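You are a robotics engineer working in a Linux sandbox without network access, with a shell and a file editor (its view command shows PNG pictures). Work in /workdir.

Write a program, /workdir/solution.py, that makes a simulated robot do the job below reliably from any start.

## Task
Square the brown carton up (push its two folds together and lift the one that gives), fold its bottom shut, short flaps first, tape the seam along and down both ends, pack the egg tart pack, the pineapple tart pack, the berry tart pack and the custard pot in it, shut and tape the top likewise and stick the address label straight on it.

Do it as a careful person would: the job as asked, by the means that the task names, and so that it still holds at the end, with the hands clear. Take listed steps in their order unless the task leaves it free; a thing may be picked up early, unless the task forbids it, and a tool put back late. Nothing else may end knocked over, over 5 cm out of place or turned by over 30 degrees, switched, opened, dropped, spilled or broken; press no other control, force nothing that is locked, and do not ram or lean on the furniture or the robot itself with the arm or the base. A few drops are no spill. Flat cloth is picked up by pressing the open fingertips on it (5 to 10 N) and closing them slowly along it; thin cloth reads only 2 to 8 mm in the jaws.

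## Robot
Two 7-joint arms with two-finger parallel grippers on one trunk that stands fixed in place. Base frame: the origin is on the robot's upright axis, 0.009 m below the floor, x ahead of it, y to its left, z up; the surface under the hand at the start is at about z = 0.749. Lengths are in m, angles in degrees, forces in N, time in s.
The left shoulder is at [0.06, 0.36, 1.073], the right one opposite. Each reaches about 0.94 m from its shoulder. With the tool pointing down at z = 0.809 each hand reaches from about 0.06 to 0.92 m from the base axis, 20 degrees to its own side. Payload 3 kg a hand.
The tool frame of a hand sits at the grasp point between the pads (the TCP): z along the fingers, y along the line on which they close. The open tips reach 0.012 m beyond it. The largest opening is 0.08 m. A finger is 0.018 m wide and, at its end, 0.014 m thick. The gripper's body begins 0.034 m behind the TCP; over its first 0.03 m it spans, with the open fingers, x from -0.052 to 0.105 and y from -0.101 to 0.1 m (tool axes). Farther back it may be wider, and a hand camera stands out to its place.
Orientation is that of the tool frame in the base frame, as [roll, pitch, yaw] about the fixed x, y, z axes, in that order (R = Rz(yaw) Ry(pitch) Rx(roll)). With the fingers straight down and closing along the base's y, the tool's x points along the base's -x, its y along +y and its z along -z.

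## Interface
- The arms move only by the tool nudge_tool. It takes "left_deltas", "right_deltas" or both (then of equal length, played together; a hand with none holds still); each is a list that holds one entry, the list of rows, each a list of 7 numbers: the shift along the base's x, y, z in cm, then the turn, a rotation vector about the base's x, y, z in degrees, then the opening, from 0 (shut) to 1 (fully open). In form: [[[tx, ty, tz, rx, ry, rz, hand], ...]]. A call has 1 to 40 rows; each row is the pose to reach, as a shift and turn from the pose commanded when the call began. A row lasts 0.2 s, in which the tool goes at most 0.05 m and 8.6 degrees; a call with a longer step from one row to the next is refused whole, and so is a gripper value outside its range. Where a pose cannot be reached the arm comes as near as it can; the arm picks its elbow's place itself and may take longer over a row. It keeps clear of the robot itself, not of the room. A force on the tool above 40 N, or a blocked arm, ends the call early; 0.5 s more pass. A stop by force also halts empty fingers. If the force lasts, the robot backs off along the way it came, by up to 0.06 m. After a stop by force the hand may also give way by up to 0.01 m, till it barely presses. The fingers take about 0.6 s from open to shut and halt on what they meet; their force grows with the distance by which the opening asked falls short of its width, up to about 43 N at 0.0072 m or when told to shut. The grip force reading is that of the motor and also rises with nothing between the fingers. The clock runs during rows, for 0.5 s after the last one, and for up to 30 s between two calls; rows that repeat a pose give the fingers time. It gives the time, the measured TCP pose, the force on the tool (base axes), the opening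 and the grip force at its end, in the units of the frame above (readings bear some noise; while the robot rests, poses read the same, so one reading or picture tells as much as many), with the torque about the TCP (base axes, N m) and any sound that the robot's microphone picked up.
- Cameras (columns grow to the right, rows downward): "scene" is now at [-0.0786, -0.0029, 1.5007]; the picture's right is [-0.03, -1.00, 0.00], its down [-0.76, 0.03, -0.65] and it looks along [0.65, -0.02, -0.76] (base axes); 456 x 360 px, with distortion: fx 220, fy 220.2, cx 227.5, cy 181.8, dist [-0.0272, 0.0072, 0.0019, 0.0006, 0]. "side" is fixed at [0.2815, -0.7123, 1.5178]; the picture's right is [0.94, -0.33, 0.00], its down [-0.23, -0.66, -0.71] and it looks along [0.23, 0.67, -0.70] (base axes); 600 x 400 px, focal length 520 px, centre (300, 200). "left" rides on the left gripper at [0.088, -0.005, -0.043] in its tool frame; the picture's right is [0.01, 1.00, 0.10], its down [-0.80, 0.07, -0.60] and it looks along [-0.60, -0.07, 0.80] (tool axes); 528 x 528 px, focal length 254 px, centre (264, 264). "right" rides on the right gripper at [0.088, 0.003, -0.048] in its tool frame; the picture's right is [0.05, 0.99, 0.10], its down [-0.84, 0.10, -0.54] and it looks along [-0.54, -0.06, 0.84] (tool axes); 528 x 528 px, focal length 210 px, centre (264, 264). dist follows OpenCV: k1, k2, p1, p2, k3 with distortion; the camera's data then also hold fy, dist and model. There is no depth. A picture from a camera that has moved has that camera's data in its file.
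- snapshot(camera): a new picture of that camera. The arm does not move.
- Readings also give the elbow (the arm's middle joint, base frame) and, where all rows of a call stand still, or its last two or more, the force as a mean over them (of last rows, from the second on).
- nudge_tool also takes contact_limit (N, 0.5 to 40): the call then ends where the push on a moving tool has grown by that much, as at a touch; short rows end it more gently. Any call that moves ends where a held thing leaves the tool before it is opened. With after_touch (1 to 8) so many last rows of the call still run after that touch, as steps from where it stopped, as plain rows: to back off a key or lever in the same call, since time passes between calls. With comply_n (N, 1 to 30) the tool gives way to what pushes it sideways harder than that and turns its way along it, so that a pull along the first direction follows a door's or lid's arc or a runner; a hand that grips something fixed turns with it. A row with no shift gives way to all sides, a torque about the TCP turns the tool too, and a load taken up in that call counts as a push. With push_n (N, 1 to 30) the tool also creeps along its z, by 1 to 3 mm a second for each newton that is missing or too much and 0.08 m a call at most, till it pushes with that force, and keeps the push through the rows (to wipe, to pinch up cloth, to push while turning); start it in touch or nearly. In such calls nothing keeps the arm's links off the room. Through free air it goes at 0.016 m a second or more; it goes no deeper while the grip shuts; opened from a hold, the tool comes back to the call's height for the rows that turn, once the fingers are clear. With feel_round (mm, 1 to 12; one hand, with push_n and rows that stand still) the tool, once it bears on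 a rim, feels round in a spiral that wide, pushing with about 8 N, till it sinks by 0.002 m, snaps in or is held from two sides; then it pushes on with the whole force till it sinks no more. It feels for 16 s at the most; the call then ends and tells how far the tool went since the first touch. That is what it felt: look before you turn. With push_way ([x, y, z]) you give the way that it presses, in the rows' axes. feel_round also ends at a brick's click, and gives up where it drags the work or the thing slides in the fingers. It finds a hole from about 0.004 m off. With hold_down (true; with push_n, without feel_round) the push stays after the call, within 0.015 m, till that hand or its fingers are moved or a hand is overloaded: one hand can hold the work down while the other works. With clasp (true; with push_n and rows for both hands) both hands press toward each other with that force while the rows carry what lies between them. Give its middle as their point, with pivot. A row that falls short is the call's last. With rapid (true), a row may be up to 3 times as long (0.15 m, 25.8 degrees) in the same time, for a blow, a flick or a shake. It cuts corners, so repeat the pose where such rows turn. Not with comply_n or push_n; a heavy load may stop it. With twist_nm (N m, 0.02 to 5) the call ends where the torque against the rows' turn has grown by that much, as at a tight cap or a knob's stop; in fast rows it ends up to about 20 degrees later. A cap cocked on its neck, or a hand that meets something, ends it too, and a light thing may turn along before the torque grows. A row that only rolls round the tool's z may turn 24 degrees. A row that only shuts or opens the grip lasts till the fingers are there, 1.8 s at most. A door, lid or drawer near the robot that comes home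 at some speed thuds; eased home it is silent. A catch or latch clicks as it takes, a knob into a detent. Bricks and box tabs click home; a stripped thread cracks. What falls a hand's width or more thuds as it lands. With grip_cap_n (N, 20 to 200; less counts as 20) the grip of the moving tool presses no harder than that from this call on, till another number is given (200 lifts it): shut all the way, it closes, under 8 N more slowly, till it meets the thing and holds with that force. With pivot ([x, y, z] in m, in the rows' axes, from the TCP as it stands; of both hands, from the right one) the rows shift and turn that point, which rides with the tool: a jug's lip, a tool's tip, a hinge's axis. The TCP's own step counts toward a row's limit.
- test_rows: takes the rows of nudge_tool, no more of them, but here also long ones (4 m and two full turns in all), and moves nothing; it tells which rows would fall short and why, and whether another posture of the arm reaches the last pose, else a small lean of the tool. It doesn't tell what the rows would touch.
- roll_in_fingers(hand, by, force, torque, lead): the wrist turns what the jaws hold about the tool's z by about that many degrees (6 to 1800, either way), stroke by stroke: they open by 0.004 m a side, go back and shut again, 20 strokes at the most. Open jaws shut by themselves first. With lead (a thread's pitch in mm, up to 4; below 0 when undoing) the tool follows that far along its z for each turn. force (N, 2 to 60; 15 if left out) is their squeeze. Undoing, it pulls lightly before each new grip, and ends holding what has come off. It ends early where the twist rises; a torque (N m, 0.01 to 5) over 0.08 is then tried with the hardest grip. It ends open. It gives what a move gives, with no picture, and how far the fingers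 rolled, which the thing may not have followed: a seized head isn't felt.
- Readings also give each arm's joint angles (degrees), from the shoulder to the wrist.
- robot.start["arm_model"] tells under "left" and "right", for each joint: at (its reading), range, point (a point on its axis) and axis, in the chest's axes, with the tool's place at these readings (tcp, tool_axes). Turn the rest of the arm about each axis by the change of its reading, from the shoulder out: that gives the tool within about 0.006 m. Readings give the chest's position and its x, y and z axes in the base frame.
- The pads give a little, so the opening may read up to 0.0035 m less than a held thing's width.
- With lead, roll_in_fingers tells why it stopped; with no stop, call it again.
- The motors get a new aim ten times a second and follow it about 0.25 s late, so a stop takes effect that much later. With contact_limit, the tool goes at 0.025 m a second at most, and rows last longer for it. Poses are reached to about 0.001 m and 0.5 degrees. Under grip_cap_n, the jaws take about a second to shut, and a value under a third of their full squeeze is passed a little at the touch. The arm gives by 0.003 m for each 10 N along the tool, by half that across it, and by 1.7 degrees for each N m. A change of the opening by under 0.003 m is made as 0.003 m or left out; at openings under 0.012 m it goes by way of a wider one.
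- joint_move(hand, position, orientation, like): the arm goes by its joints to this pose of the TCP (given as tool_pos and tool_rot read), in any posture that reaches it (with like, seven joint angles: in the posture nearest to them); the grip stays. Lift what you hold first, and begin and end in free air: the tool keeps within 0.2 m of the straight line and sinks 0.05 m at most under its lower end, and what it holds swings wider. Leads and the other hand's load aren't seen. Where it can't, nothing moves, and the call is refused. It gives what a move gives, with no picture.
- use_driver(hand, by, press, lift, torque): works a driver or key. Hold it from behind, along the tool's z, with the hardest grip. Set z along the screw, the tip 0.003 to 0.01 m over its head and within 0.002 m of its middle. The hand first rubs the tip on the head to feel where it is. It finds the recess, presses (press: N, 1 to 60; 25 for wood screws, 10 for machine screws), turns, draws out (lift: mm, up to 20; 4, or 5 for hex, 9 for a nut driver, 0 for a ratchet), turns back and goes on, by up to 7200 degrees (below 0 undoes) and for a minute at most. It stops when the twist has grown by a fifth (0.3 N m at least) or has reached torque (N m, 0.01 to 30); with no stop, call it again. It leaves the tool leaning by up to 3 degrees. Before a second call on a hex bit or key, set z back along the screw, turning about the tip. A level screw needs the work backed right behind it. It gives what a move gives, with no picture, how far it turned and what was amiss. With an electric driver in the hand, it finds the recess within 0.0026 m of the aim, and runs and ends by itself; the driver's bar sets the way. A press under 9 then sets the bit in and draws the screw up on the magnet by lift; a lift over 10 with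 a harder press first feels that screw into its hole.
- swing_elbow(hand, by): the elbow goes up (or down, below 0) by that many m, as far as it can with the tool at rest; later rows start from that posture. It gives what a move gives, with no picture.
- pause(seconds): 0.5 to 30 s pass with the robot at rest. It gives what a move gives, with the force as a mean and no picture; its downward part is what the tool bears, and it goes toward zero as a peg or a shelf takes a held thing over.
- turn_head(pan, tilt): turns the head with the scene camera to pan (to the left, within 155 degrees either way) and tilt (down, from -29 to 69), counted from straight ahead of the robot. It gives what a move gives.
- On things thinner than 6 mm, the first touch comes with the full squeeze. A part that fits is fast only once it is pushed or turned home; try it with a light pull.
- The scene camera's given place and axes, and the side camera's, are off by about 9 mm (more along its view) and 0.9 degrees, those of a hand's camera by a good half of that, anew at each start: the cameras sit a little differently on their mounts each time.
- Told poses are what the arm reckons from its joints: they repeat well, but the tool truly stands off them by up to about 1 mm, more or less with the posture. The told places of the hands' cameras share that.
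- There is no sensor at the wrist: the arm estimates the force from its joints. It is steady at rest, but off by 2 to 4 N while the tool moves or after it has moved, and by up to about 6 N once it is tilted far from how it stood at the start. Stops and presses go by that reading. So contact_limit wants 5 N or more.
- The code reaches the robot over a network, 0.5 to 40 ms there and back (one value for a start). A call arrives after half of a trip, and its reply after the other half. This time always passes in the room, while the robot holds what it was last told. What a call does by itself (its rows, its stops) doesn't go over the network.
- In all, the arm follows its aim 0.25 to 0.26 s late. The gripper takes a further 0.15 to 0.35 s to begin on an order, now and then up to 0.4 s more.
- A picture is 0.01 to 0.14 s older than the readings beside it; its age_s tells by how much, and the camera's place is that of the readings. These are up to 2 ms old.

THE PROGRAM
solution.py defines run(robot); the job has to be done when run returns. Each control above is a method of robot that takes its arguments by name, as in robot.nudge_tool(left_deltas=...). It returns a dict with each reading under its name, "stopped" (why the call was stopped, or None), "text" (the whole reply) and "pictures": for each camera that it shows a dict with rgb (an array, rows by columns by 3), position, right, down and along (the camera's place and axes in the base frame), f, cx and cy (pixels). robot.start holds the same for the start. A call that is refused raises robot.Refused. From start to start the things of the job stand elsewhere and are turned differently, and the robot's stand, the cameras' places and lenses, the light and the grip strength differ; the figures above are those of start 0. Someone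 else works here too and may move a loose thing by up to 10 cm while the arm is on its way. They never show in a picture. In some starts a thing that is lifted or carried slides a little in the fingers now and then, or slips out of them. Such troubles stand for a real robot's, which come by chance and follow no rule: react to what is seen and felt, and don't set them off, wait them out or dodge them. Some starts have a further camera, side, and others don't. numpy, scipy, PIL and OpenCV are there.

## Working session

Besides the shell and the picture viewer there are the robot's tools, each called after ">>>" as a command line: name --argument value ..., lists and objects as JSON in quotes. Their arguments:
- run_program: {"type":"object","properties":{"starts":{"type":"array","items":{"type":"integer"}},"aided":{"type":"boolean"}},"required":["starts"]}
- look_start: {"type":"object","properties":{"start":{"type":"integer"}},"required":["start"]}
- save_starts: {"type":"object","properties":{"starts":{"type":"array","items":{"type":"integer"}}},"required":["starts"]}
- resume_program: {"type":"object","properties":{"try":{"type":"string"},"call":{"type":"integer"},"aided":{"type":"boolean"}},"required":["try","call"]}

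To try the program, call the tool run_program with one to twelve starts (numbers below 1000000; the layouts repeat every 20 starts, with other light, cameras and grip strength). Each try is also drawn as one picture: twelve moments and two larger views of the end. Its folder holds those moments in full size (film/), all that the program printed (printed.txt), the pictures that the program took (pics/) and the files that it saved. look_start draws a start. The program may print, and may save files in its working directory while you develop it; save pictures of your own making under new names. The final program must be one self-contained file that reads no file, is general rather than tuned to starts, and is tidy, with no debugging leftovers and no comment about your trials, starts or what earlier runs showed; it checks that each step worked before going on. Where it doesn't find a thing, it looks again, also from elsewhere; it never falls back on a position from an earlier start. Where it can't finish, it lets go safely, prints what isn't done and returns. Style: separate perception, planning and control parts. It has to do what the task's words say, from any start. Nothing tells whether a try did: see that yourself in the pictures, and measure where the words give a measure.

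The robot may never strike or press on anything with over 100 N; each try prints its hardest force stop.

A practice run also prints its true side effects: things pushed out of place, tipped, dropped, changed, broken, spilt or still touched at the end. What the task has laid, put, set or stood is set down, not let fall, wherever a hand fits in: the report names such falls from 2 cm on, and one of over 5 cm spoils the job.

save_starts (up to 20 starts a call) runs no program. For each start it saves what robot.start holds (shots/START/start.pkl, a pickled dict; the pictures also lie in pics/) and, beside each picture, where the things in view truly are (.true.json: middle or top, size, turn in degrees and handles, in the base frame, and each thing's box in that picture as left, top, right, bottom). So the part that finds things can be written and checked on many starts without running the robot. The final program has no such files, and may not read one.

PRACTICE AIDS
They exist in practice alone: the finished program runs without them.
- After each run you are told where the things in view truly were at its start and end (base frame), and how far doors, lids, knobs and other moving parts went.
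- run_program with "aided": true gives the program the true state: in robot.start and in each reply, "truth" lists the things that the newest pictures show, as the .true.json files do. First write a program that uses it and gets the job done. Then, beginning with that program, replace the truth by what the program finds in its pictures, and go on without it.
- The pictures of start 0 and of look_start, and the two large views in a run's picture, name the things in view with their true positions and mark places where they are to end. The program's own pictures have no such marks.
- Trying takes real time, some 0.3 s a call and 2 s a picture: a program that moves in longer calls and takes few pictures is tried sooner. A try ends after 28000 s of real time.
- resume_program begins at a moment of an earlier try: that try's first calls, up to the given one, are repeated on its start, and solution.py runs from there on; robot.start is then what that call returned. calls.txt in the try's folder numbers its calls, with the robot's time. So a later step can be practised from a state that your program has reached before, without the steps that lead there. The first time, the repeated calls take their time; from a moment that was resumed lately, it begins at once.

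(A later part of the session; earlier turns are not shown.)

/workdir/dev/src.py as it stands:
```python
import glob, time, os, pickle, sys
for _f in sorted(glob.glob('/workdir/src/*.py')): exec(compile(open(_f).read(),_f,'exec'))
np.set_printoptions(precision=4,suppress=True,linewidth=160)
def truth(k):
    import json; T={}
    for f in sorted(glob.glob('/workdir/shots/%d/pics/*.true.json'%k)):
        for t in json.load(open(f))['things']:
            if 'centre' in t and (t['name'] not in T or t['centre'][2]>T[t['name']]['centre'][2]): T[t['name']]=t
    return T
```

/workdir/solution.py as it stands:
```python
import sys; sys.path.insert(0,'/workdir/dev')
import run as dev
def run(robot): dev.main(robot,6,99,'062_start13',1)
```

```bash
cd /workdir && cat src/a_geometry.py src/b_models.py && cat dev/run.py
```

```text
"""Erect, pack, tape and label a carton with two arms.

Parts: geometry, the models of the things, perception, planning, control, the steps of the job.
Lengths are in m, angles in degrees, forces in N; a pose is a 4 x 4 matrix in the base frame.
"""
import copy
import itertools
import math

import cv2
import numpy as np
from scipy import ndimage
from scipy.optimize import least_squares
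from scipy.sparse.csgraph import dijkstra
from scipy.spatial.transform import Rotation


class Trouble(Exception):
    """A step did not work as it should."""


# ======================================================================================
# Geometry
# ======================================================================================

X, Y, Z = np.eye(3)
ORIGIN = np.zeros(3)
HANDS = ("left", "right")
OTHER = {"left": "right", "right": "left"}
inv, norm = np.linalg.inv, np.linalg.norm


def sin(angle):
    return np.sin(np.radians(angle))


def cos(angle):
    return np.cos(np.radians(angle))


def wrap(angle, period=360):
    return (angle + period / 2) % period - period / 2


def unit(vector):
    return np.asarray(vector, float) / norm(vector)


def pose(place=ORIGIN, rotation=np.eye(3)):
    frame = np.eye(4)
    frame[:3, :3], frame[:3, 3] = rotation, place
    return frame


def shift(*way):
    return pose(way[0] if len(way) == 1 else way)


def turn(axis, angle, about=ORIGIN):
    rotation = cv2.Rodrigues(unit(axis) * math.radians(angle))[0]
    return pose(about - rotation @ about, rotation)


def flat(x, y, z, yaw):
    """A level frame."""
    return shift(x, y, z) @ turn(Z, yaw)


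def aim(place, z_axis, x_hint):
    """The frame with this z axis whose x axis lies nearest to the hint."""
    z_axis = unit(z_axis)
    x_axis = unit(x_hint - z_axis * np.dot(x_hint, z_axis))
    return pose(place, np.column_stack([x_axis, np.cross(z_axis, x_axis), z_axis]))


def at(frame, *points):
    """Carry a point, or an array of points, out of a frame."""
    return np.asarray(points[0] if len(points) == 1 else points, float) @ frame[:3, :3].T + frame[:3, 3]


def yaw_of(frame):
    return math.degrees(math.atan2(frame[1, 0], frame[0, 0]))


def rotation_between(first, second):
    return Rotation.from_matrix(second[:3, :3] @ first[:3, :3].T).as_rotvec(degrees=True)


def apart(first, second):
    """Distance and angle between two poses."""
    return norm(second[:3, 3] - first[:3, 3]), norm(rotation_between(first, second))


def blend(first, second, part):
    rotation = Rotation.from_rotvec(rotation_between(first, second) * part, degrees=True).as_matrix()
    return pose(first[:3, 3] * (1 - part) + second[:3, 3] * part, rotation @ first[:3, :3])


def subdivide(stages, length, angle):
    """Cut stages ({hand: pose}) into short steps: {hand: poses}. A hand that a stage doesn't name waits."""
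    rows = {hand: [frame] for stage in stages[::-1] for hand, frame in stage.items()}
    for stage in stages[1:]:
        legs = {hand: (poses[-1], stage.get(hand, poses[-1])) for hand, poses in rows.items()}
        count = max(1, math.ceil((np.array([apart(*leg) for leg in legs.values()]) / (length, angle)).max() - 1e-6))
        for hand, leg in legs.items():
            rows[hand] += [blend(*leg, (i + 1) / count) for i in range(count)]
    return rows


NO_BALLS = np.zeros((0, 4))
BOX_CORNERS = np.array(list(itertools.product((-1, 1), repeat=3)))
DRUM_CORNERS = np.array([(cos(angle), sin(angle), z) for angle in range(0, 360, 15) for z in (-1, 1)])


class Block:
    """A box between two corners in a frame, or the upright drum that fits in it."""

    def __init__(self, frame, low, high, drum=False):
        self.frame = frame @ shift((np.array(low) + high) / 2)
        self.half, self.drum = abs(np.array(high) - low) / 2, drum

    def distance(self, points):
        inside = abs((points - self.frame[:3, 3]) @ self.frame[:3, :3])
        beyond = inside - self.half
        if self.drum:
            beyond = np.stack([norm(inside[..., :2], axis=-1) - self.half[0], beyond[..., 2]], -1)
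        return norm(np.maximum(beyond, 0), axis=-1) + np.minimum(beyond.max(-1), 0)

    def hides(self, eye, points):
        """Which points lie behind this block, seen from the eye."""
        start, ways = at(inv(self.frame), eye), (points - eye) @ self.frame[:3, :3] + 1e-12
        crossings = np.sort([(side * (self.half + 0.002) - start) / ways for side in (-1, 1)], axis=0)
        enter, leave = crossings[0].max(1), crossings[1].min(1)
        return (0 < leave) & (enter < np.minimum(leave, 1 - 0.012 / norm(ways, axis=1)))

    def corners(self):
        return at(self.frame, (DRUM_CORNERS if self.drum else BOX_CORNERS) * self.half)

    def points(self, pitch, inset=0.0):
        """A grid of points that fills the block."""
        inner = np.maximum(self.half - inset, 0)
        grid = np.array(list(itertools.product(*(np.linspace(-h, h, math.ceil(2 * h / pitch) + 1) for h in inner))))
        if self.drum:
            grid[:, :2] *= inner[0] / np.maximum(norm(grid[:, :2], axis=1, keepdims=True), inner[0])
        return at(self.frame, grid)

    def balls(self):
        """Balls (x, y, z, radius) that fill the block."""
        radius = np.clip(self.half.min(), 0.006, 0.016)
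        return np.insert(self.points(0.036, radius), 3, radius, axis=1)


def carry_balls(frame, balls):
    return np.column_stack([at(frame, balls[:, :3]), balls[:, 3]])


# ======================================================================================
# The things
# ======================================================================================

class Thing:
    """A thing with a frame under its middle, and measures from which its blocks follow."""
    SHIFTS, TURNS = {"x": X, "y": Y, "z": Z}, {"roll": X, "pitch": Y, "yaw": Z}
    period = 180    # the least turn after which it looks the same

    def __init__(self, name, colour, **measures):
        self.name, self.colour, self.measures, self.frame = name, colour, measures, pose()

    def __getitem__(self, measure):
        return self.measures[measure]

    def blocks(self):
        half = self["length"] / 2, self["width"] / 2
        return [Block(self.frame, (-half[0], -half[1], 0), (*half, self["height"]))]

    def coloured_blocks(self):
        return self.blocks()

    def balls(self):
        return np.vstack([block.balls() for block in self.blocks()])

    def but(self, frame=None, **measures):
        """A copy with another frame or other measures."""
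        twin = copy.copy(self)
        twin.frame, twin.measures = self.frame if frame is None else frame, {**self.measures, **measures}
        return twin

    def varied(self, name, steps):
        """A copy with one freedom or measure changed by so many mm or degrees."""
        if name in self.SHIFTS:
            return self.but(self.frame @ shift(self.SHIFTS[name] * steps / 1000))
        if name in self.TURNS:
            return self.but(self.frame @ turn(self.TURNS[name], steps))
        return self.but(**{name: self[name] + steps / (1000 if name in ("length", "width", "height") else 1)})

    def offset_from(self, twin):
        """How far any part of the thing lies from where a copy's frame would put it."""
        corners = np.vstack([block.corners() for block in self.blocks()])
        return norm(at(twin.frame @ inv(self.frame), corners) - corners, axis=1).max()

    def become(self, twin):
        self.frame, self.measures = twin.frame, twin.measures


class Pack(Thing):
    def __init__(self, name, colour):
        super().__init__(name, colour, length=0.111, width=0.056, height=0.034)


class Pot(Thing):
    period = 15

    def __init__(self):
        super().__init__("custard pot", "blue", width=0.056)

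    def __getitem__(self, measure):
        return self.measures["width"]    # it is as tall as it is wide

    def blocks(self, bottom=0.0):
        radius = self["width"] / 2
        return [Block(self.frame, (-radius, -radius, bottom), (radius, radius, self["height"]), drum=True)]

    def coloured_blocks(self):
        return self.blocks(self["height"] - 0.006)

    def offset_from(self, twin):
        return apart(self.frame, twin.frame)[0]


class Gun(Thing):
    """The tape gun on its side, x toward the roller that presses the tape on."""
    period = 360
    MIDDLE, ROLLER = 0.029, np.array([0.141, -0.05, 0.029])

    def __init__(self):
        super().__init__("tape gun", "red to orange", width=0.022)

    def blocks(self):
        return [Block(self.frame, (-0.151, -0.0285, 0.016), (-0.025, -0.0075, 0.041)),
                Block(self.frame, (-0.0172, -0.044, 0.006), (0.0908, 0.064, 0.055), drum=True),
                Block(self.frame, (0.022, -0.005, 0), (0.052, 0.025, 0.058), drum=True),
                Block(self.frame, (0.08, -0.0625, 0), (0.154, -0.02, 0.055))]

    def coloured_blocks(self):
        return self.blocks()[:2]


class Label(Thing):
    """x points from its free end toward the feeder."""
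    FEEDER_HEIGHT = 0.075

    def __init__(self):
        super().__init__("address label", "white", length=0.115, width=0.077, height=0.0002)

    def feeder(self):
        return Block(self.frame, (-0.034, -0.06, -self.FEEDER_HEIGHT), (0.086, 0.06, 0))


class Blank(Thing):
    """The carton while it lies flat, x toward the fold that gives: the one far from the slots in its upper layer."""
    FOLD = 0.2
    SLOTS = np.array([[(x, y, 0.01) for y in (-0.11, -0.09, -0.07, 0.07, 0.09, 0.11)] for x in np.arange(-0.046, -0.032, 0.001)])

    def __init__(self):
        super().__init__("flat carton", "brown")

    def blocks(self, bottom=0.0):
        return [Block(self.frame, (-0.196, -0.131, bottom), (0.199, 0.131, 0.0115)),
                Block(self.frame, (-self.FOLD, -0.05, bottom), (self.FOLD, 0.05, 0.0115))]

    def coloured_blocks(self):
        return self.blocks(0.006)


class Carton(Thing):
    """The opened carton, x along its seams.

    `tip` is its turn about x: 0 upright, -90 with its top toward +y, -180 bottom up. `skew` is how far it is
    out of square. The flaps are named by their end and side; 0 is in line with the wall, 90 is shut.
    """
    HALF = np.array([0.1237, 0.0837])
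    BOARD, WALL, FLAP = 0.004, 0.101, 0.08
    SIDES = {"+x": 0, "+y": 90, "-x": 180, "-y": 270}

    def __init__(self):
        flaps = {end + side: 0 for end in ("bottom", "top") for side in self.SIDES}
        super().__init__("carton", "brown", tip=-90, skew=0, **flaps)

    def _boards(self, middle):
        boards = []
        for side, angle in self.SIDES.items():
            short = side[1] == "x"
            way = turn(Z, angle)[:3, 0] * (self.HALF[int(not short)] - self.BOARD / 2)
            skew = turn(Z, self["skew"])
            wall = middle @ (shift(way) @ skew if short else shift(at(skew, way))) @ turn(Z, angle)
            corner = np.array([self.BOARD / 2, self.HALF[int(short)] - self.BOARD, self.WALL / 2])
            boards.append(Block(wall, -corner, corner))
            for end, over in (("top", 0), ("bottom", 180)):
                hinge = wall @ turn(X, over) @ shift(0, 0, corner[2] - short * self.BOARD) @ turn(Y, -self[end + side])
                half = corner[0], corner[1] - short * 0.003
                boards.append(Block(hinge, (-half[0], -half[1], 0), (*half, self.FLAP)))
        return boards

    def middle(self):
        """The frame in the middle between its walls, z toward its top."""
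        tipped = turn(X, self["tip"])
        return self.frame @ shift(0, 0, -min(board.corners()[:, 2].min() for board in self._boards(tipped))) @ tipped

    def blocks(self):
        return self._boards(self.middle())

    def bent(self, end, **angles):
        """A copy with the short (x) or long (y) flaps at an end bent to an angle."""
        return self.but(**{end + sign + axis: angle for axis, angle in angles.items() for sign in "+-"})

    def upper_end(self):
        return "bottom" if self["tip"] == -180 else "top"

    def deck(self):
        """The level frame in the middle of its upper face, flaps shut."""
        rise = (self.WALL + self.BOARD) / 2 if self["tip"] % 180 == 0 else self.HALF[1]
        return pose(self.middle()[:3, 3] + rise * Z, self.frame[:3, :3])


class World:
    """What is known of the table and the things on it."""

    def __init__(self):
        self.goods = [Pack("egg tart pack", "yellow"), Pack("pineapple tart pack", "lime"),
                      Pack("berry tart pack", "pink"), Pot()]
        self.carton, self.gun, self.label = Blank(), Gun(), Label()
        self.table, self.feeder, self.height = None, None, 0.745
        # Until the table has been seen, the arms keep well above it.
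        self.fixed = [Block(pose(), (0.2, -1, 0), (1.3, 1, 0.84)), Block(pose(), (0.78, -1, 0), (1.3, 1, 1.02))]
        self.packed, self.held = [], {}    # held: {hand: (thing, the tool's pose in the thing's frame)}

    def loose(self):
        """The things on the table that a hand can set elsewhere."""
        away = self.packed + [thing for thing, _ in self.held.values()]
        return [thing for thing in self.goods + [self.gun] if thing not in away]

    def blocks(self, but_for=None):
        things = self.loose() + [self.carton] if self.table else []
        return [block for thing in things if thing is not but_for for block in thing.blocks()]

    def obstacles(self, but_for=None):
        return self.fixed + self.blocks(but_for)

    def hiding(self, thing):
        """The blocks that may stand between a camera and a thing."""
        return [block for other in self.goods + [self.gun, self.carton] if other is not thing for block in other.blocks()]

    def load(self, hand):
        """What a hand holds, as balls in its tool frame."""
        if hand not in self.held:
            return NO_BALLS
        thing, grip = self.held[hand]
        return thing.but(inv(grip)).balls()


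"""dev wrapper: logs, state pickles, truth comparison"""
import sys; sys.path.insert(0,'/workdir/dev')
import src
from src import *
import traceback, copyreg
def log(*a):
    with open('log.txt','a') as f: print(*a,file=f)
class Spy:
    def __init__(s,robot): s.r=robot; s.start=robot.start; s.Refused=robot.Refused; s.last=robot.start; s.mute=0; s.n=0; s.T={}; s.seen={}; s.t=robot.start['time_s']
    def __getattr__(s,name):
        def call(**a):
            try: r=getattr(s.r,name)(**a)
            except s.Refused as e: log('  ! refused',name,str(e)[:60],*([a['hand'],s.last[a['hand']+'_joint angles'],np.round(a['like'])] if 'like' in a else [])); raise
            s.n+=1; s.t=r.get('time_s',s.t); s.last={**s.last,**r}
            if name not in('snapshot',): s.seen={}
            for t in r.get('truth',[]): s.T[t['name']]=s.seen[t['name']]=t
            if s.mute: return r
            if name=='nudge_tool' or r.get('stopped') or r.get('heard') or a.get('seconds',0)>1:
                fr=[f for f in traceback.extract_stack() if 'g_job' in f.filename]; line=fr[-1].line.replace('arms.','').replace('stroke','').replace('self.','').replace('"','')[:34] if fr else ''
                ex={k[:28]:v for k,v in r.items() if not k.startswith(('left_','right_','chest','head','time','text','truth','pict')) and 'joints allow' not in k and 'stopped in' not in k and v}
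                if 'stopped' in ex: ex['stopped']=ex['stopped'].replace('stopped in ','').replace('the force on the tool changed by as much as was asked','touch').split('; the commanded')[0][:150]
                ang=' '.join(''.join(w[0] if w!='back' else 'k' for w in n.split()[2:])+'%.0f'%t['now'] for n,t in sorted(s.seen.items()) if abs(t.get('now',0))>2 and abs(t.get('now',0)-90)>2 and n.split()[-2:] not in (['back','wall'],['right','wall']))
                log('  .%d'%s.n,line,*['%s%s w%.1f'%(h[0].upper(),np.round(r[h+'_wrist_force']).astype(int).tolist(),1000*r[h+'_gripper_width']) for h in HANDS if h+'_deltas' in a or name!='nudge_tool'],ang,'!'+str(ex) if ex else '')
            return r
        return call
def true_frame(T,thing):
    g=lambda n: np.array(T[n]['centre']) if n in T else None
    if isinstance(thing,Carton):
        f,k,l,r=[g('brown carton'+n) for n in ('',' back wall',' left wall',' right wall')]
        c=(l+r)/2 if l is not None and r is not None else (f+k)/2 if f is not None and k is not None else None
        return None if c is None or 'brown carton' not in T else flat(*c,math.degrees(math.atan2(*(r-l)[1::-1])) if l is not None and r is not None else T['brown carton']['yaw'])
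    t=T.get('brown carton' if isinstance(thing,Blank) else thing.name.replace('tape','red tape'))
    return t and flat(*t['centre'],t.get('yaw',0)+90*isinstance(thing,Label))@shift(.08*isinstance(thing,Blank),0,0)
def err(T,thing):
    F=true_frame(T,thing)
    if F is None: return 'no truth'
    return 'err %.1f,%.1f,%.1f'%(*1000*at(inv(F),thing.frame[:3,3])[:2],wrap(yaw_of(thing.frame)-yaw_of(F),thing.period)*(thing.period>20))
def instrument(spy,job):
    scores=[]; f0,r0,v0,s0,p0,u0=src.fit,src.recognise,Eyes.views,Eyes.still_there,Arms.reach,Arms.plan
    def fit(*a,**k): r=f0(*a,**k); scores.append(r); return r
    def dump(tag,thing,views,free):
        pickle.dump(dict(thing=thing.but(),free=free,others=job.world.hiding(thing),T=dict(spy.T),corr=job.eyes.corrections,views=[{k:v for k,v in w.__dict__.items() if k in('camera','rgb','lens','told','covered')} for w in views]),open('%s_%04d.pkl'%(tag,spy.n),'wb'))
    def recognise(world,thing,views,freedoms=PLACE,anywhere=False):
        if len(views)<5: dump('look',thing,views,freedoms)
        scores.clear(); before=thing.but(); ok=r0(world,thing,views,freedoms,anywhere)
        if len(views)<5 or not ok: log(' see#%d'%spy.n,thing.name[:9],''.join(v.camera[0] for v in views),*['%.2f'%r[1] for r in scores],'moved %.0f'%(1000*thing.offset_from(before)),err(spy.T,thing),*['%s=%.3g'%(m,thing[m]) for m in freedoms if m in thing.measures],'' if ok else '! FAILED')
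        return ok
    def still(self,thing,cameras):
        V=[]; self.views=lambda c:(V.extend(v0(self,c)),V)[1]; ok=s0(self,thing,cameras); del self.views; dump('still',thing,V,PLACE)
        log(' still#%d'%spy.n,thing.name[:9],'%.2f'%scores[-1][1],'off %.0f'%(1000*scores[-1][0].offset_from(thing)),err(spy.T,thing),'' if ok else '! NO'); return ok
    c0=src.calibrate
    def calibrate(views):
        pickle.dump(dict(T=dict(spy.T),views=[{k:v for k,v in w.__dict__.items() if k in('camera','rgb','lens','told','covered')} for w in views]),open('survey_%04d.pkl'%spy.n,'wb')); return c0(views)
    src.calibrate=calibrate
    last=[0]
    def plan(self,stages,alone=False):
        r=u0(self,stages,alone)
        if not alone: last[0]=r[1]
        return r
    def reach(self,stages):
        try: p0(self,stages)
        finally:
            if last[0]>.55: log(' reach cost %.2f'%last[0])
    src.fit,src.recognise,Eyes.still_there,Arms.reach,Arms.plan=fit,recognise,still,reach,plan
    src.print=lambda *a:(log('!!',*a),print(*a))
def save(job,spy,i):
    r=job.arms.robot; job.arms.robot=None; rd=job.arms.reading; job.arms.reading={k:v for k,v in rd.items() if k!='pictures'}
    pickle.dump((job,spy.n,spy.T),open('state_%02d.pkl'%i,'wb')); job.arms.robot=r; job.arms.reading=rd
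def main(robot,first=0,last=99,state=None,attempts=2):
    spy=Spy(robot); job=Job(spy); t0=time.time(); src.ATTEMPTS=attempts
    if state:
        job,spy.n,spy.T=pickle.load(open('/workdir/runs/%s/state_%02d.pkl'%(state,first),'rb')); job.arms.robot=spy
    instrument(spy,job)
    for i,(name,step) in enumerate(job.steps()):
        if first<=i<=last:
            log('== %d %s @%d t%.0f (%ds)'%(i,name,spy.n,spy.t,time.time()-t0))
            try: job.attempt(step)
            except Trouble as e: log('!!! gave up',e); print('gave up at',i,name); save(job,spy,99); return
            except Exception: log('!!!',traceback.format_exc()[-900:]); print('crash at',i); save(job,spy,99); return
            if i==0:
                W=job.world; log(' h %.4f'%W.height,'(%.4f)'%(spy.T['brown carton']['centre'][2]-.002) if spy.T else '','work',job.work_place[:2,3],*[t.name[:3]+err(spy.T,t)[3:] for t in W.goods+[W.gun,W.label,W.carton]])
            save(job,spy,i+1)
    if last>50: job.let_go()
    log('== end @%d t%.0f (%ds)'%(spy.n,spy.t,time.time()-t0))
def exp(robot,state,i,n=0):
    """experiment from any moment, with the job saved before step i"""
    spy=Spy(robot); job,_,spy.T=pickle.load(open('/workdir/runs/%s/state_%02d.pkl'%(state,i),'rb')); spy.n=n
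    job.arms.__init__(spy,job.world); instrument(spy,job); k=[0]
    def snap(*cams):
        for c in cams or ['scene']: cv2.imwrite('x%02d_%s.png'%(k[0],c),spy.snapshot(camera=c)['pictures'][c]['rgb'][...,::-1])
        k[0]+=1
    def tr(*names): log('    T',*[(n[-9:],t.get('centre'),t.get('yaw'),t.get('tilt'),t.get('now')) for n in names for t in [spy.seen.get(n,{})]])
    return job,job.arms,job.world,snap,tr
```

```bash
cd /workdir && cat src/e_strokes.py; tail -30 runs/067_start13/calls.txt; ls runs/067_start13 | head -60
```

```text
# ======================================================================================
# Planning: the strokes of the hands
#
# A stage is {hand: pose}; a hand that it doesn't name waits. A stroke is {section: stages}.
# ======================================================================================

END = {"left": -1, "right": 1}    # at which end of the carton's x axis each hand works


def tips(place, pointing, camera_side):
    """The tool's pose with its fingertips at a place."""
    return aim(np.array(place, float), pointing, camera_side) @ shift(0, 0, -TIP)


def both(pose_at_end, *arguments):
    return {hand: pose_at_end(end, *arguments) for hand, end in END.items()}


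def solo(hand, poses):
    return [{hand: frame} for frame in poses]


def moved(stage, motion):
    return {hand: motion @ frame for hand, frame in stage.items()}


def up(height):
    return shift(0, 0, height)


def whole(stroke):
    return [stage for section in stroke.values() for stage in section]


def squaring(blank, press=0.005):
    """One hand bears against the -x fold; the other lifts the +x fold and bends the creases past square."""
    holder, lifter = HANDS if blank.frame[1, 0] < 0 else HANDS[::-1]

    def on_folds(angle, gap=0.0):
        swell = np.interp(angle, (0, 90), (0, 0.004))
        gap += swell + np.interp(angle, (15, 40), (-0.008, 0))
        slide, lean = 0.16 * (1 - cos(min(angle, 80))), np.interp(angle, (40, 75, 100), (3, 32, 46))
        radius = 0.16 - np.interp(angle, (90, 103, 140), (0, press, 0))
        low = shift(slide - blank.FOLD - gap, 0, np.interp(lean, (3, 32, 46), (0.003, 0.016, 0.031)))
        high = shift(0.04 + slide + gap + radius * cos(angle), 0, 0.004 + swell + radius * sin(angle))
        return {holder: blank.frame @ low @ turn(Y, -lean) @ tips((-FINGER_HALF, 0, 0), -Z, -X),
                lifter: blank.frame @ high @ turn(Y, np.interp(angle, (10, 90), (-3, -45)))
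                @ tips((FINGER_HALF, 0, -0.007), -Z, X)}

    beside, along = on_folds(2, 0.015), blank.frame[:3, 0]
    back = [up(0.003 + press) @ on_folds(angle)[lifter] for angle in (125, 110, 95, 80)]
    return {"near": [moved(beside, up(0.11)), moved(beside, up(0.02)), beside],
            "lift": [on_folds(angle) for angle in (2, 9, 15, 20, 30)],
            "raise": [on_folds(angle) for angle in (45, 60, 70, 80, 85, 90, 95, 100, 103)],
            "make way": solo(holder, [shift(way) @ on_folds(103)[holder]
                                      for way in (0.01 * Z - 0.015 * along, 0.2 * Z - 0.14 * along)]),
            "bend": solo(lifter, [on_folds(angle)[lifter] for angle in (110, 120, 130, 140)]),
            "leave": solo(lifter, back + [shift(0.03 * along + 0.05 * Z) @ back[-1]])}


def carry_path(carton, goal, lift):
    """The carton on its way to another place and side."""
    steps = max(1, round(abs(goal["tip"] - carton["tip"]) / 10), round(apart(carton.frame, goal.frame)[1] / 10))
    return [carton.but(up(lift) @ blend(carton.frame, goal.frame, part), tip=carton["tip"] * (1 - part) + goal["tip"] * part)
            for part in np.linspace(0, 1, steps + 1)] + [goal]


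def along_with(stage, carton, path):
    return [moved(stage, later.middle() @ inv(carton.middle())) for later in path]


def clasping(carton, goal, squeeze=0.005):
    """Both hands press on the end walls and carry the carton; level hands can roll it by a quarter turn."""
    def on_wall(end, gap):
        wall = carton.deck() @ shift(end * (carton.HALF[0] + gap), 0, 0)
        if goal["tip"] == carton["tip"]:
            return wall @ tips((0, 0, -0.025), -Z - 0.05 * end * X, end * X) @ shift(FINGER_HALF, 0, 0)
        return (wall @ shift(0, -0.02 if carton["tip"] % 180 else -0.04, -0.04) @ turn(X, 45)
                @ tips(ORIGIN, -end * X * cos(8) - Z * sin(8), Z) @ shift(-FINGER_HALF, 0, 0))

    near = [moved(both(on_wall, 0.035), up(0.07)), both(on_wall, 0.015), both(on_wall, 0.006)]
    carry = along_with(both(on_wall, -squeeze), carton, carry_path(carton, goal, 0.018))
    off = [along_with(both(on_wall, gap), carton, [goal])[0] for gap in (0.015, 0.035)]
    return {"near": near, "squeeze": [both(on_wall, -squeeze)], "carry": carry[:-1], "lower": carry[-1:],
            "leave": [off[0], moved(off[1], up(0.07))]}


def tipping(carton, goal):
    """The right hand takes the lying carton by its upper long flap and tips it onto its bottom."""
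    pinch = carton.deck() @ tips((0.075, 0.018 - carton.FLAP - carton.WALL / 2, -0.002), Y - X, -Y)
    tip = along_with({"right": pinch}, carton, carry_path(carton, goal, 0.0005))
    return {"near": solo("right", [pinch @ up(-0.08), pinch]), "tip": tip,
            "leave": solo("right", [tip[-1]["right"] @ up(-0.08)])}


def splaying(carton):
    """Both hands bend the long top flaps outward, so that a hand fits between them."""
    def on_flap(end, out, height):
        return (carton.deck() @ tips((0, -end * out, height), -Z * cos(15) + end * Y * sin(15), -end * Y)
                @ shift(-FINGER_HALF, 0, 0))

    bend = [both(on_flap, 0.0815 + 0.055 * sin(angle) - 0.002 * cos(angle), 0.055 * cos(angle) + 0.002 * (sin(angle) - 1))
            for angle in range(0, 91, 15)]
    return {"near": [both(on_flap, 0.065, 0.14), both(on_flap, 0.065, 0.056)], "bend": bend,
            "leave": bend[:2:-1] + [both(on_flap, 0.11, 0.14)]}


def folding_shorts(carton, angles, camera_sides=(-1, -1)):
    """The inner finger of each hand bends a short flap in, to its angle ({end: angle})."""
    def on_flap(end, out, height):
        return (carton.deck() @ shift(end * out, 0, height) @ turn(Y, 8 * end)
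                @ tips((end * WIDEST / 2, 0, 0), -Z, camera_sides[end > 0] * Y))

    def bent(end, least_height):
        angle = angles[end]
        return on_flap(end, 0.1217 - 0.036 * sin(angle) + 0.002 * cos(angle),
                       max(0.036 * cos(angle) + 0.002 * sin(angle) - 0.006, least_height))

    near = [both(on_flap, *spot) for spot in ((0.18, 0.13), (0.155, 0.1), (0.15, 0.055))]
    bend = [both(on_flap, *spot) for spot in ((0.138, 0.055), (0.118, 0.05), (0.104, 0.035), (0.1, 0.01))]
    return {"near": near, "bend": bend + [both(bent, -0.006), both(bent, -1)], "leave": [bend[-1], near[1], near[0]]}


def on_long_flap(end, carton, angle):
    """Shut fingers behind a long flap: the left hand's at +y, the right hand's at -y."""
    radius, lean = np.interp(angle, (0, 45, 90), (0.08, 0.055, 0.05)), np.interp(angle, (0, 60), (12, 25))
    spot = 0, end * (radius * sin(angle) - 0.0815), radius * cos(angle) - np.interp(angle, (0, 45), (0.017, 0.002))
    tool = tips(spot, -Z * cos(lean) + end * (Y * sin(lean) - X * sin(20)), -end * Y)
    inward = end * Y * cos(max(angle, 0)) - Z * sin(max(angle, 0))
    return carton.deck() @ shift(-inward * (0.002 + abs(inward @ tool[:3, :2]) @ (FINGER_HALF, FINGER_THICK))) @ tool


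def folding_longs(carton, behind, catch):
    """Both hands bend the long flaps shut, from an angle behind them.

    With `catch`, the right hand holds both short flaps down until the first long flap lies over them.
    """
    def stages(*angles):
        return [both(on_long_flap, carton, angle) for angle in angles]

    half = stages(*np.linspace(behind, 40, 7))
    above = {hand: frame @ up(-0.07) for hand, frame in half[0].items()}
    stroke = {"near": [above], "half": half}
    if catch:
        over, *down = (carton.deck() @ tips((s, -0.045, height), -Z, -Y)
                       for s, height in ((0, 0.09), (-0.012, 0.045), (0, 0.02), (0, -0.004)))
        stroke = {"near": [{"left": above["left"], "right": over}] + solo("right", down),
                  "first": solo("left", [stage["left"] for stage in half]) + solo("right", [over]),
                  "half": solo("right", [up(0.03) @ above["right"]] + [stage["right"] for stage in [above] + half])}
    return {**stroke, "bend": stages(60, 75, 85, 92, 97), "leave": stages(50) + [moved(*stages(10), up(0.05))]}


GUN_GRIP = shift(-0.048, -0.018, Gun.MIDDLE + 0.001) @ turn(Y, -28) @ aim(ORIGIN, -Z, X)


def taping(carton, grip=GUN_GRIP):
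    """The roller goes up the +x wall, along the seam and down the -x wall while the left hand holds the carton.

    The gun can yield in the jaws, so a few degrees of `pry` keep its roller pressed on.
    """
    def roller(s, height, slope, pry=0):
        tool = aim(np.array([s, 0, height]), -Y, X * cos(slope) - Z * sin(slope)) @ shift(-Gun.ROLLER) @ grip
        return {"right": carton.deck() @ turn(Y, pry, tool[:3, 3]) @ tool}

    def over_edge(s, first, slopes, pries):
        return [roller(s + 0.0175 * cos(angle), 0.0175 * sin(angle) - 0.006, slope, pry)
                for angle, slope, pry in zip(range(first, first + 91, 15), slopes, pries)]

    def astride(side, height, lean=0):
        return {"left": carton.deck() @ tips((-0.1, side, height), -Z * cos(lean) + X * sin(lean), -X)}

    def beside(side, height):
        return {"left": carton.deck() @ tips((0.04, side, height), -Z + 0.1 * (X - Y), Y - X)}

    return {"hold": [{**astride(0, 0.1, 22), **roller(0.18, -0.01, 80)}, astride(0, 0.004, 22), astride(0, 0.001),
                     astride(0, -0.005)],
            "near": [roller(0.16, -0.048, 80), roller(0.145, -0.048, 80)],
            "first end": [roller(0.1365, -0.048, 80, 4)] + over_edge(0.118, 0, [80] * 7, (7, 7, 6.5, 5.5, 4, 2, 0)),
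            "tack": [roller(0.07, 0.0118, 82)],
            "make way": [astride(0, 0.05), astride(0.22, 0.09)],
            "seam": [roller(0, 0.011, 70), roller(-0.06, 0.011, 50), roller(-0.1, 0.011, 34, 1)],
            "come back": [beside(0.13, 0.05), beside(0.05, 0.015)],
            "hold again": [beside(0.05, -0.005)],
            "last end": over_edge(-0.118, 90, np.linspace(30, 24, 7), (1.5, 1.5, 1.5, 1.5, 1, 0.5, 0))
            + [roller(s, height, 24) for s, height in ((-0.133, -0.007), (-0.129, -0.008), (-0.129, -0.041))],
            "cut": [roller(s, -0.046, slope) for s, slope in ((-0.129, 44), (-0.127, 49), (-0.125, 51), (-0.122, 52), (-0.119, 53))],
            "leave": [roller(-0.165, -0.04, 45), beside(0.05, 0.06)]}


def grips(thing):
    """Poses of the tool in a thing's frame to take it by, the handiest first."""
    if isinstance(thing, Gun):
        return [GUN_GRIP]
    return [turn(Z, yaw) @ tips((off, 0, thing["height"] - 0.016), -Z * cos(lean) + X * sin(lean), X)
            for off in (0, 0.01, -0.01) for lean in (11, 0, -6) for yaw in range(0, 360, max(thing.period, 45))]


def opening_for(thing):
    return 0.05 if isinstance(thing, Gun) else min(thing["width"] + 0.012, WIDEST)


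def setting_down(hand, tool):
    """Down to a pose and up again."""
    over, near = up(0.09) @ tool, up(0.025) @ tool
    return {"near": solo(hand, [over, near]), "down": solo(hand, [tool]), "leave": solo(hand, [over])}


def packing(carton, hand, thing, grip, end, floor, camera_side):
    """Lower a thing onto a floor in the carton; at an end (-1 or 1), push it there, where the hand doesn't fit."""
    def inside(s, height, tilt):
        return (carton.frame @ shift(s, -0.003 * camera_side, height) @ turn(Y, -tilt)
                @ tips(ORIGIN, -Z * cos(11) + camera_side * Y * sin(11), camera_side * Y))

    s, tilt = 0.029 * end, 12 * end or 4 * (floor < 0.02)
    lowest = thing.but(inside(s, 0, tilt) @ inv(grip)).blocks()[0].corners()[:, 2].min()
    height = carton.frame[2, 3] + floor + 0.001 - lowest
    stroke = {"near": [inside(s, 0.24, tilt), inside(s, height + 0.02, tilt)], "down": [inside(s, height, tilt)],
              "clear": [inside(0.7 * s, height + 0.03, tilt)]}
    if end:
        low = max(0.022, thing["height"] - 0.022)
        stroke["behind"] = [inside(-0.018 * end, level, -6 * end) for level in (height + 0.03, low)]
        stroke["push"] = [inside(0.008 * end, low - 0.004, 8 * end)]
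    stroke["leave"] = [inside(0, 0.13, 0), inside(0, 0.24, 0)]
    return {section: solo(hand, poses) for section, poses in stroke.items()}


def on_label(frame, heading, camera_side, slope, out=0.0, height=0.0):
    """The right hand at a side of the label's free end, one finger over it and one under it."""
    way = turn(Z, heading)[:3, 0]
    spot = np.array([-0.048, -0.02 * np.sign(heading), height]) - out * way
    return {"right": frame @ tips(spot, way * cos(slope) - Z * sin(slope), camera_side * np.cross(way, Z))}


def peeling(label, hold, slope):
    """`hold` is the hand's heading against the label and the side of its camera."""
    pinch = on_label(label.frame, *hold, slope)
    return {"near": [on_label(label.frame, *hold, slope, 0.04, height) for height in (0.08, 0)], "pinch": [pinch],
            "peel": [moved(pinch, shift(height * Z - back * label.frame[:3, 0]))
                     for back, height in ((0.01, 0.005), (0.03, 0.015), (0.05, 0.045), (0.06, 0.1))]}


def sticking(spot, hold, slope):
    """The right hand lays the label on a spot; the left presses it on while the right lets go, and then all over."""
    def presser(x, y, height):
        away = np.sign(hold[0]) * Y
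        return {"left": spot @ tips(x * X + y * away + (height + 0.003) * Z, -Z * cos(20) - away * sin(20), away)}

    def holder(out, height):
        return on_label(spot, *hold, slope, out, height)

    return {"lay": [{**holder(0, 0.09), **presser(0, 0.1, 0.1)}, holder(0, 0.016)],
            "near": [presser(0.01, 0.01, 0.015)], "pin": [presser(0.01, 0.01, -0.003)],
            "let go": [holder(0, 0.022), holder(0.05, 0.022)], "leave": [holder(0.06, 0.08), presser(0.01, 0.01, 0.015)],
            "rub": [presser(x, y, height) for x, y in ((0.025, 0.025), (-0.025, 0.025), (-0.025, -0.025), (0.025, -0.025))
                    for height in (0.015, -0.003, -0.003, 0.015)] + [presser(0, 0.03, 0.07)]}


def viewpoint(place, bearing, height=0.27):
    """A hand that points down, its camera seeing a place from that side."""
    side = turn(Z, bearing)[:3, 0]
    return tips(place + 0.6 * height * side + height * Z, -Z, side)


def survey_poses(hand, twist):
    """Poses from which a hand's camera sees the table from all sides."""
    mirror = np.array([1, -END[hand], 1])
    return [tips(mirror * place, mirror * pointing, at(turn(Z, twist), mirror * side)) for place, pointing, side in (
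        ((0.57, 0.31, 1.05), -Z, (-0.15, 1, 0)), ((0.6, 0.38, 1.06), -Z, -X), ((0.65, 0.22, 1.03), (-0.52, 0, -0.85), -X),
        ((0.48, 0.1, 1.04), -Z, (-1, 0.3, 0)), ((0.58, 0.12, 1.06), -Z, (-0.4, -1, 0)), ((0.51, 0.09, 1.05), (0, -0.56, -0.83), -Y))]


315 505.9 s nudge_tool
316 508.1 s nudge_tool
317 509.1 s pause
318 509.2 s snapshot
319 511.8 s joint_move
320 513.1 s nudge_tool
321 514.2 s pause
322 514.2 s snapshot
323 514.3 s snapshot
324 514.3 s snapshot
325 515.8 s nudge_tool
326 517.3 s joint_move
327 518.3 s pause
328 518.3 s snapshot
329 519.7 s nudge_tool
330 521.0 s nudge_tool
331 522.8 s nudge_tool
332 524.2 s joint_move
333 525.2 s joint_move
334 526.4 s nudge_tool
335 527.4 s pause
336 527.4 s snapshot
337 527.5 s snapshot
338 527.5 s snapshot
339 529.5 s joint_move
340 532.1 s joint_move
341 533.1 s pause
342 533.1 s snapshot
343 533.2 s snapshot
344 533.2 s snapshot
calls.txt
film
film.png
log.txt
look_0221.pkl
look_0229.pkl
look_0256.pkl
look_0274.pkl
look_0291.pkl
look_0318.pkl
look_0324.pkl
look_0338.pkl
look_0344.pkl
pics
printed.txt
solution.py
state_07.pkl
state_08.pkl
state_09.pkl
state_10.pkl
state_11.pkl
state_12.pkl
state_99.pkl
still_0185.pkl
still_0199.pkl
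still_0238.pkl
still_0261.pkl
still_0281.pkl
still_0295.pkl
still_0304.pkl
still_0328.pkl
```

```bash
cd /workdir && dev/go 12 99 067_start13 3 && cat solution.py
```

```text
import sys; sys.path.insert(0,'/workdir/dev')
import run as dev
def run(robot): dev.main(robot,12,99,'067_start13',3)
```

>>> resume_program --try "067_start13" --call 324 --aided true

```text
start 13: the program ran to its end; ended at 1004 s after 325 calls; force stops 0; side effects: none; picture: runs/068_start13/film.png
truly, at the start (base frame, m): brown carton middle [0.565, -0.08, 0.734], turned -86.0 degrees; egg tart pack middle [0.68, 0.177, 0.751], turned 88.0 degrees; brown carton inside top [0.52, -0.083, 0.816], turned -86.0 degrees; pineapple tart pack middle [0.499, 0.171, 0.751], turned -86.0 degrees; berry tart pack middle [0.597, 0.141, 0.751], turned 96.0 degrees; custard pot middle [0.831, 0.117, 0.76], turned -62.0 degrees; address label middle [0.874, -0.419, 0.807], turned -91.0 degrees; red tape gun middle [0.624, -0.454, 0.761], turned 12.0 degrees; folded white t-shirt middle [0.649, 0.407, 0.781], turned -91.0 degrees; brown carton back wall middle [0.576, -0.239, 0.744], turned to 178.0 degrees (shut 90.0, open 0.0); brown carton back top flap middle [0.667, -0.233, 0.744], turned to 0.0 degrees (shut 90.0, open 0.0); folded white t-shirt middle [0.661, 0.414, 0.761], turned -90.0 degrees; brown carton back bottom flap middle [0.485, -0.246, 0.744], turned to 0.0 degrees (shut 90.0, open 0.0); folded white t-shirt middle [0.657, 0.405, 0.741], turned -93.0 degrees; brown carton front top flap middle [0.656, -0.073, 0.734], turned to 0.0 degrees (shut 90.0, open 0.0); label feeder middle [0.9, -0.42, 0.77], turned -91.0 degrees
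truly, at the end (base frame, m): brown carton middle [0.592, 0.025, 0.785], turned -23.0 degrees; egg tart pack middle [0.483, -0.018, 0.758], turned -111.0 degrees; pineapple tart pack middle [0.641, -0.083, 0.758], turned 64.0 degrees; berry tart pack middle [0.562, -0.053, 0.754], turned -114.0 degrees; custard pot middle [0.561, -0.053, 0.8], turned 23.0 degrees; address label middle [0.545, -0.088, 0.837], turned -110.0 degrees
truly, parts that move: brown carton back wall turns from 90 (shut) to 0 (open) degrees: 178 at the start, 90.5 to 178 on the way, 90.5 at the end; brown carton back top flap turns from 90 (shut) to 0 (open) degrees: 0 at the start, -87.6 to 90.3 on the way, 90.2 at the end; brown carton back bottom flap turns from 90 (shut) to 0 (open) degrees: 0 at the start, 0 to 90.3 on the way, 90 at the end; brown carton front top flap turns from 90 (shut) to 0 (open) degrees: 0 at the start, -86.5 to 90.3 on the way, 90.2 at the end; brown carton front bottom flap turns from 90 (shut) to 0 (open) degrees: 52.3 at the start, 52.3 to 90.3 on the way, 90 at the end; brown carton left bottom flap turns from 90 (shut) to 0 (open) degrees: 88.2 at the start, 88.2 to 90 on the way, 89.7 at the end; brown carton right bottom flap turns from 90 (shut) to 0 (open) degrees: 88.4 at the start, 88.4 to 90 on the way, 89.7 at the end; brown carton left wall turns from 90 (shut) to 0 (open) degrees: 88.7 at the start, 88.7 to 89.5 on the way, 89.5 at the end
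Trouble: the hand met something on its way to the pineapple tart pack.
Trouble: a move was cut short (stopped in row 5 (left hand): the held thing left the tool; the commanded pose is now the measured one).
Trouble: the custard pot has slipped out.
```

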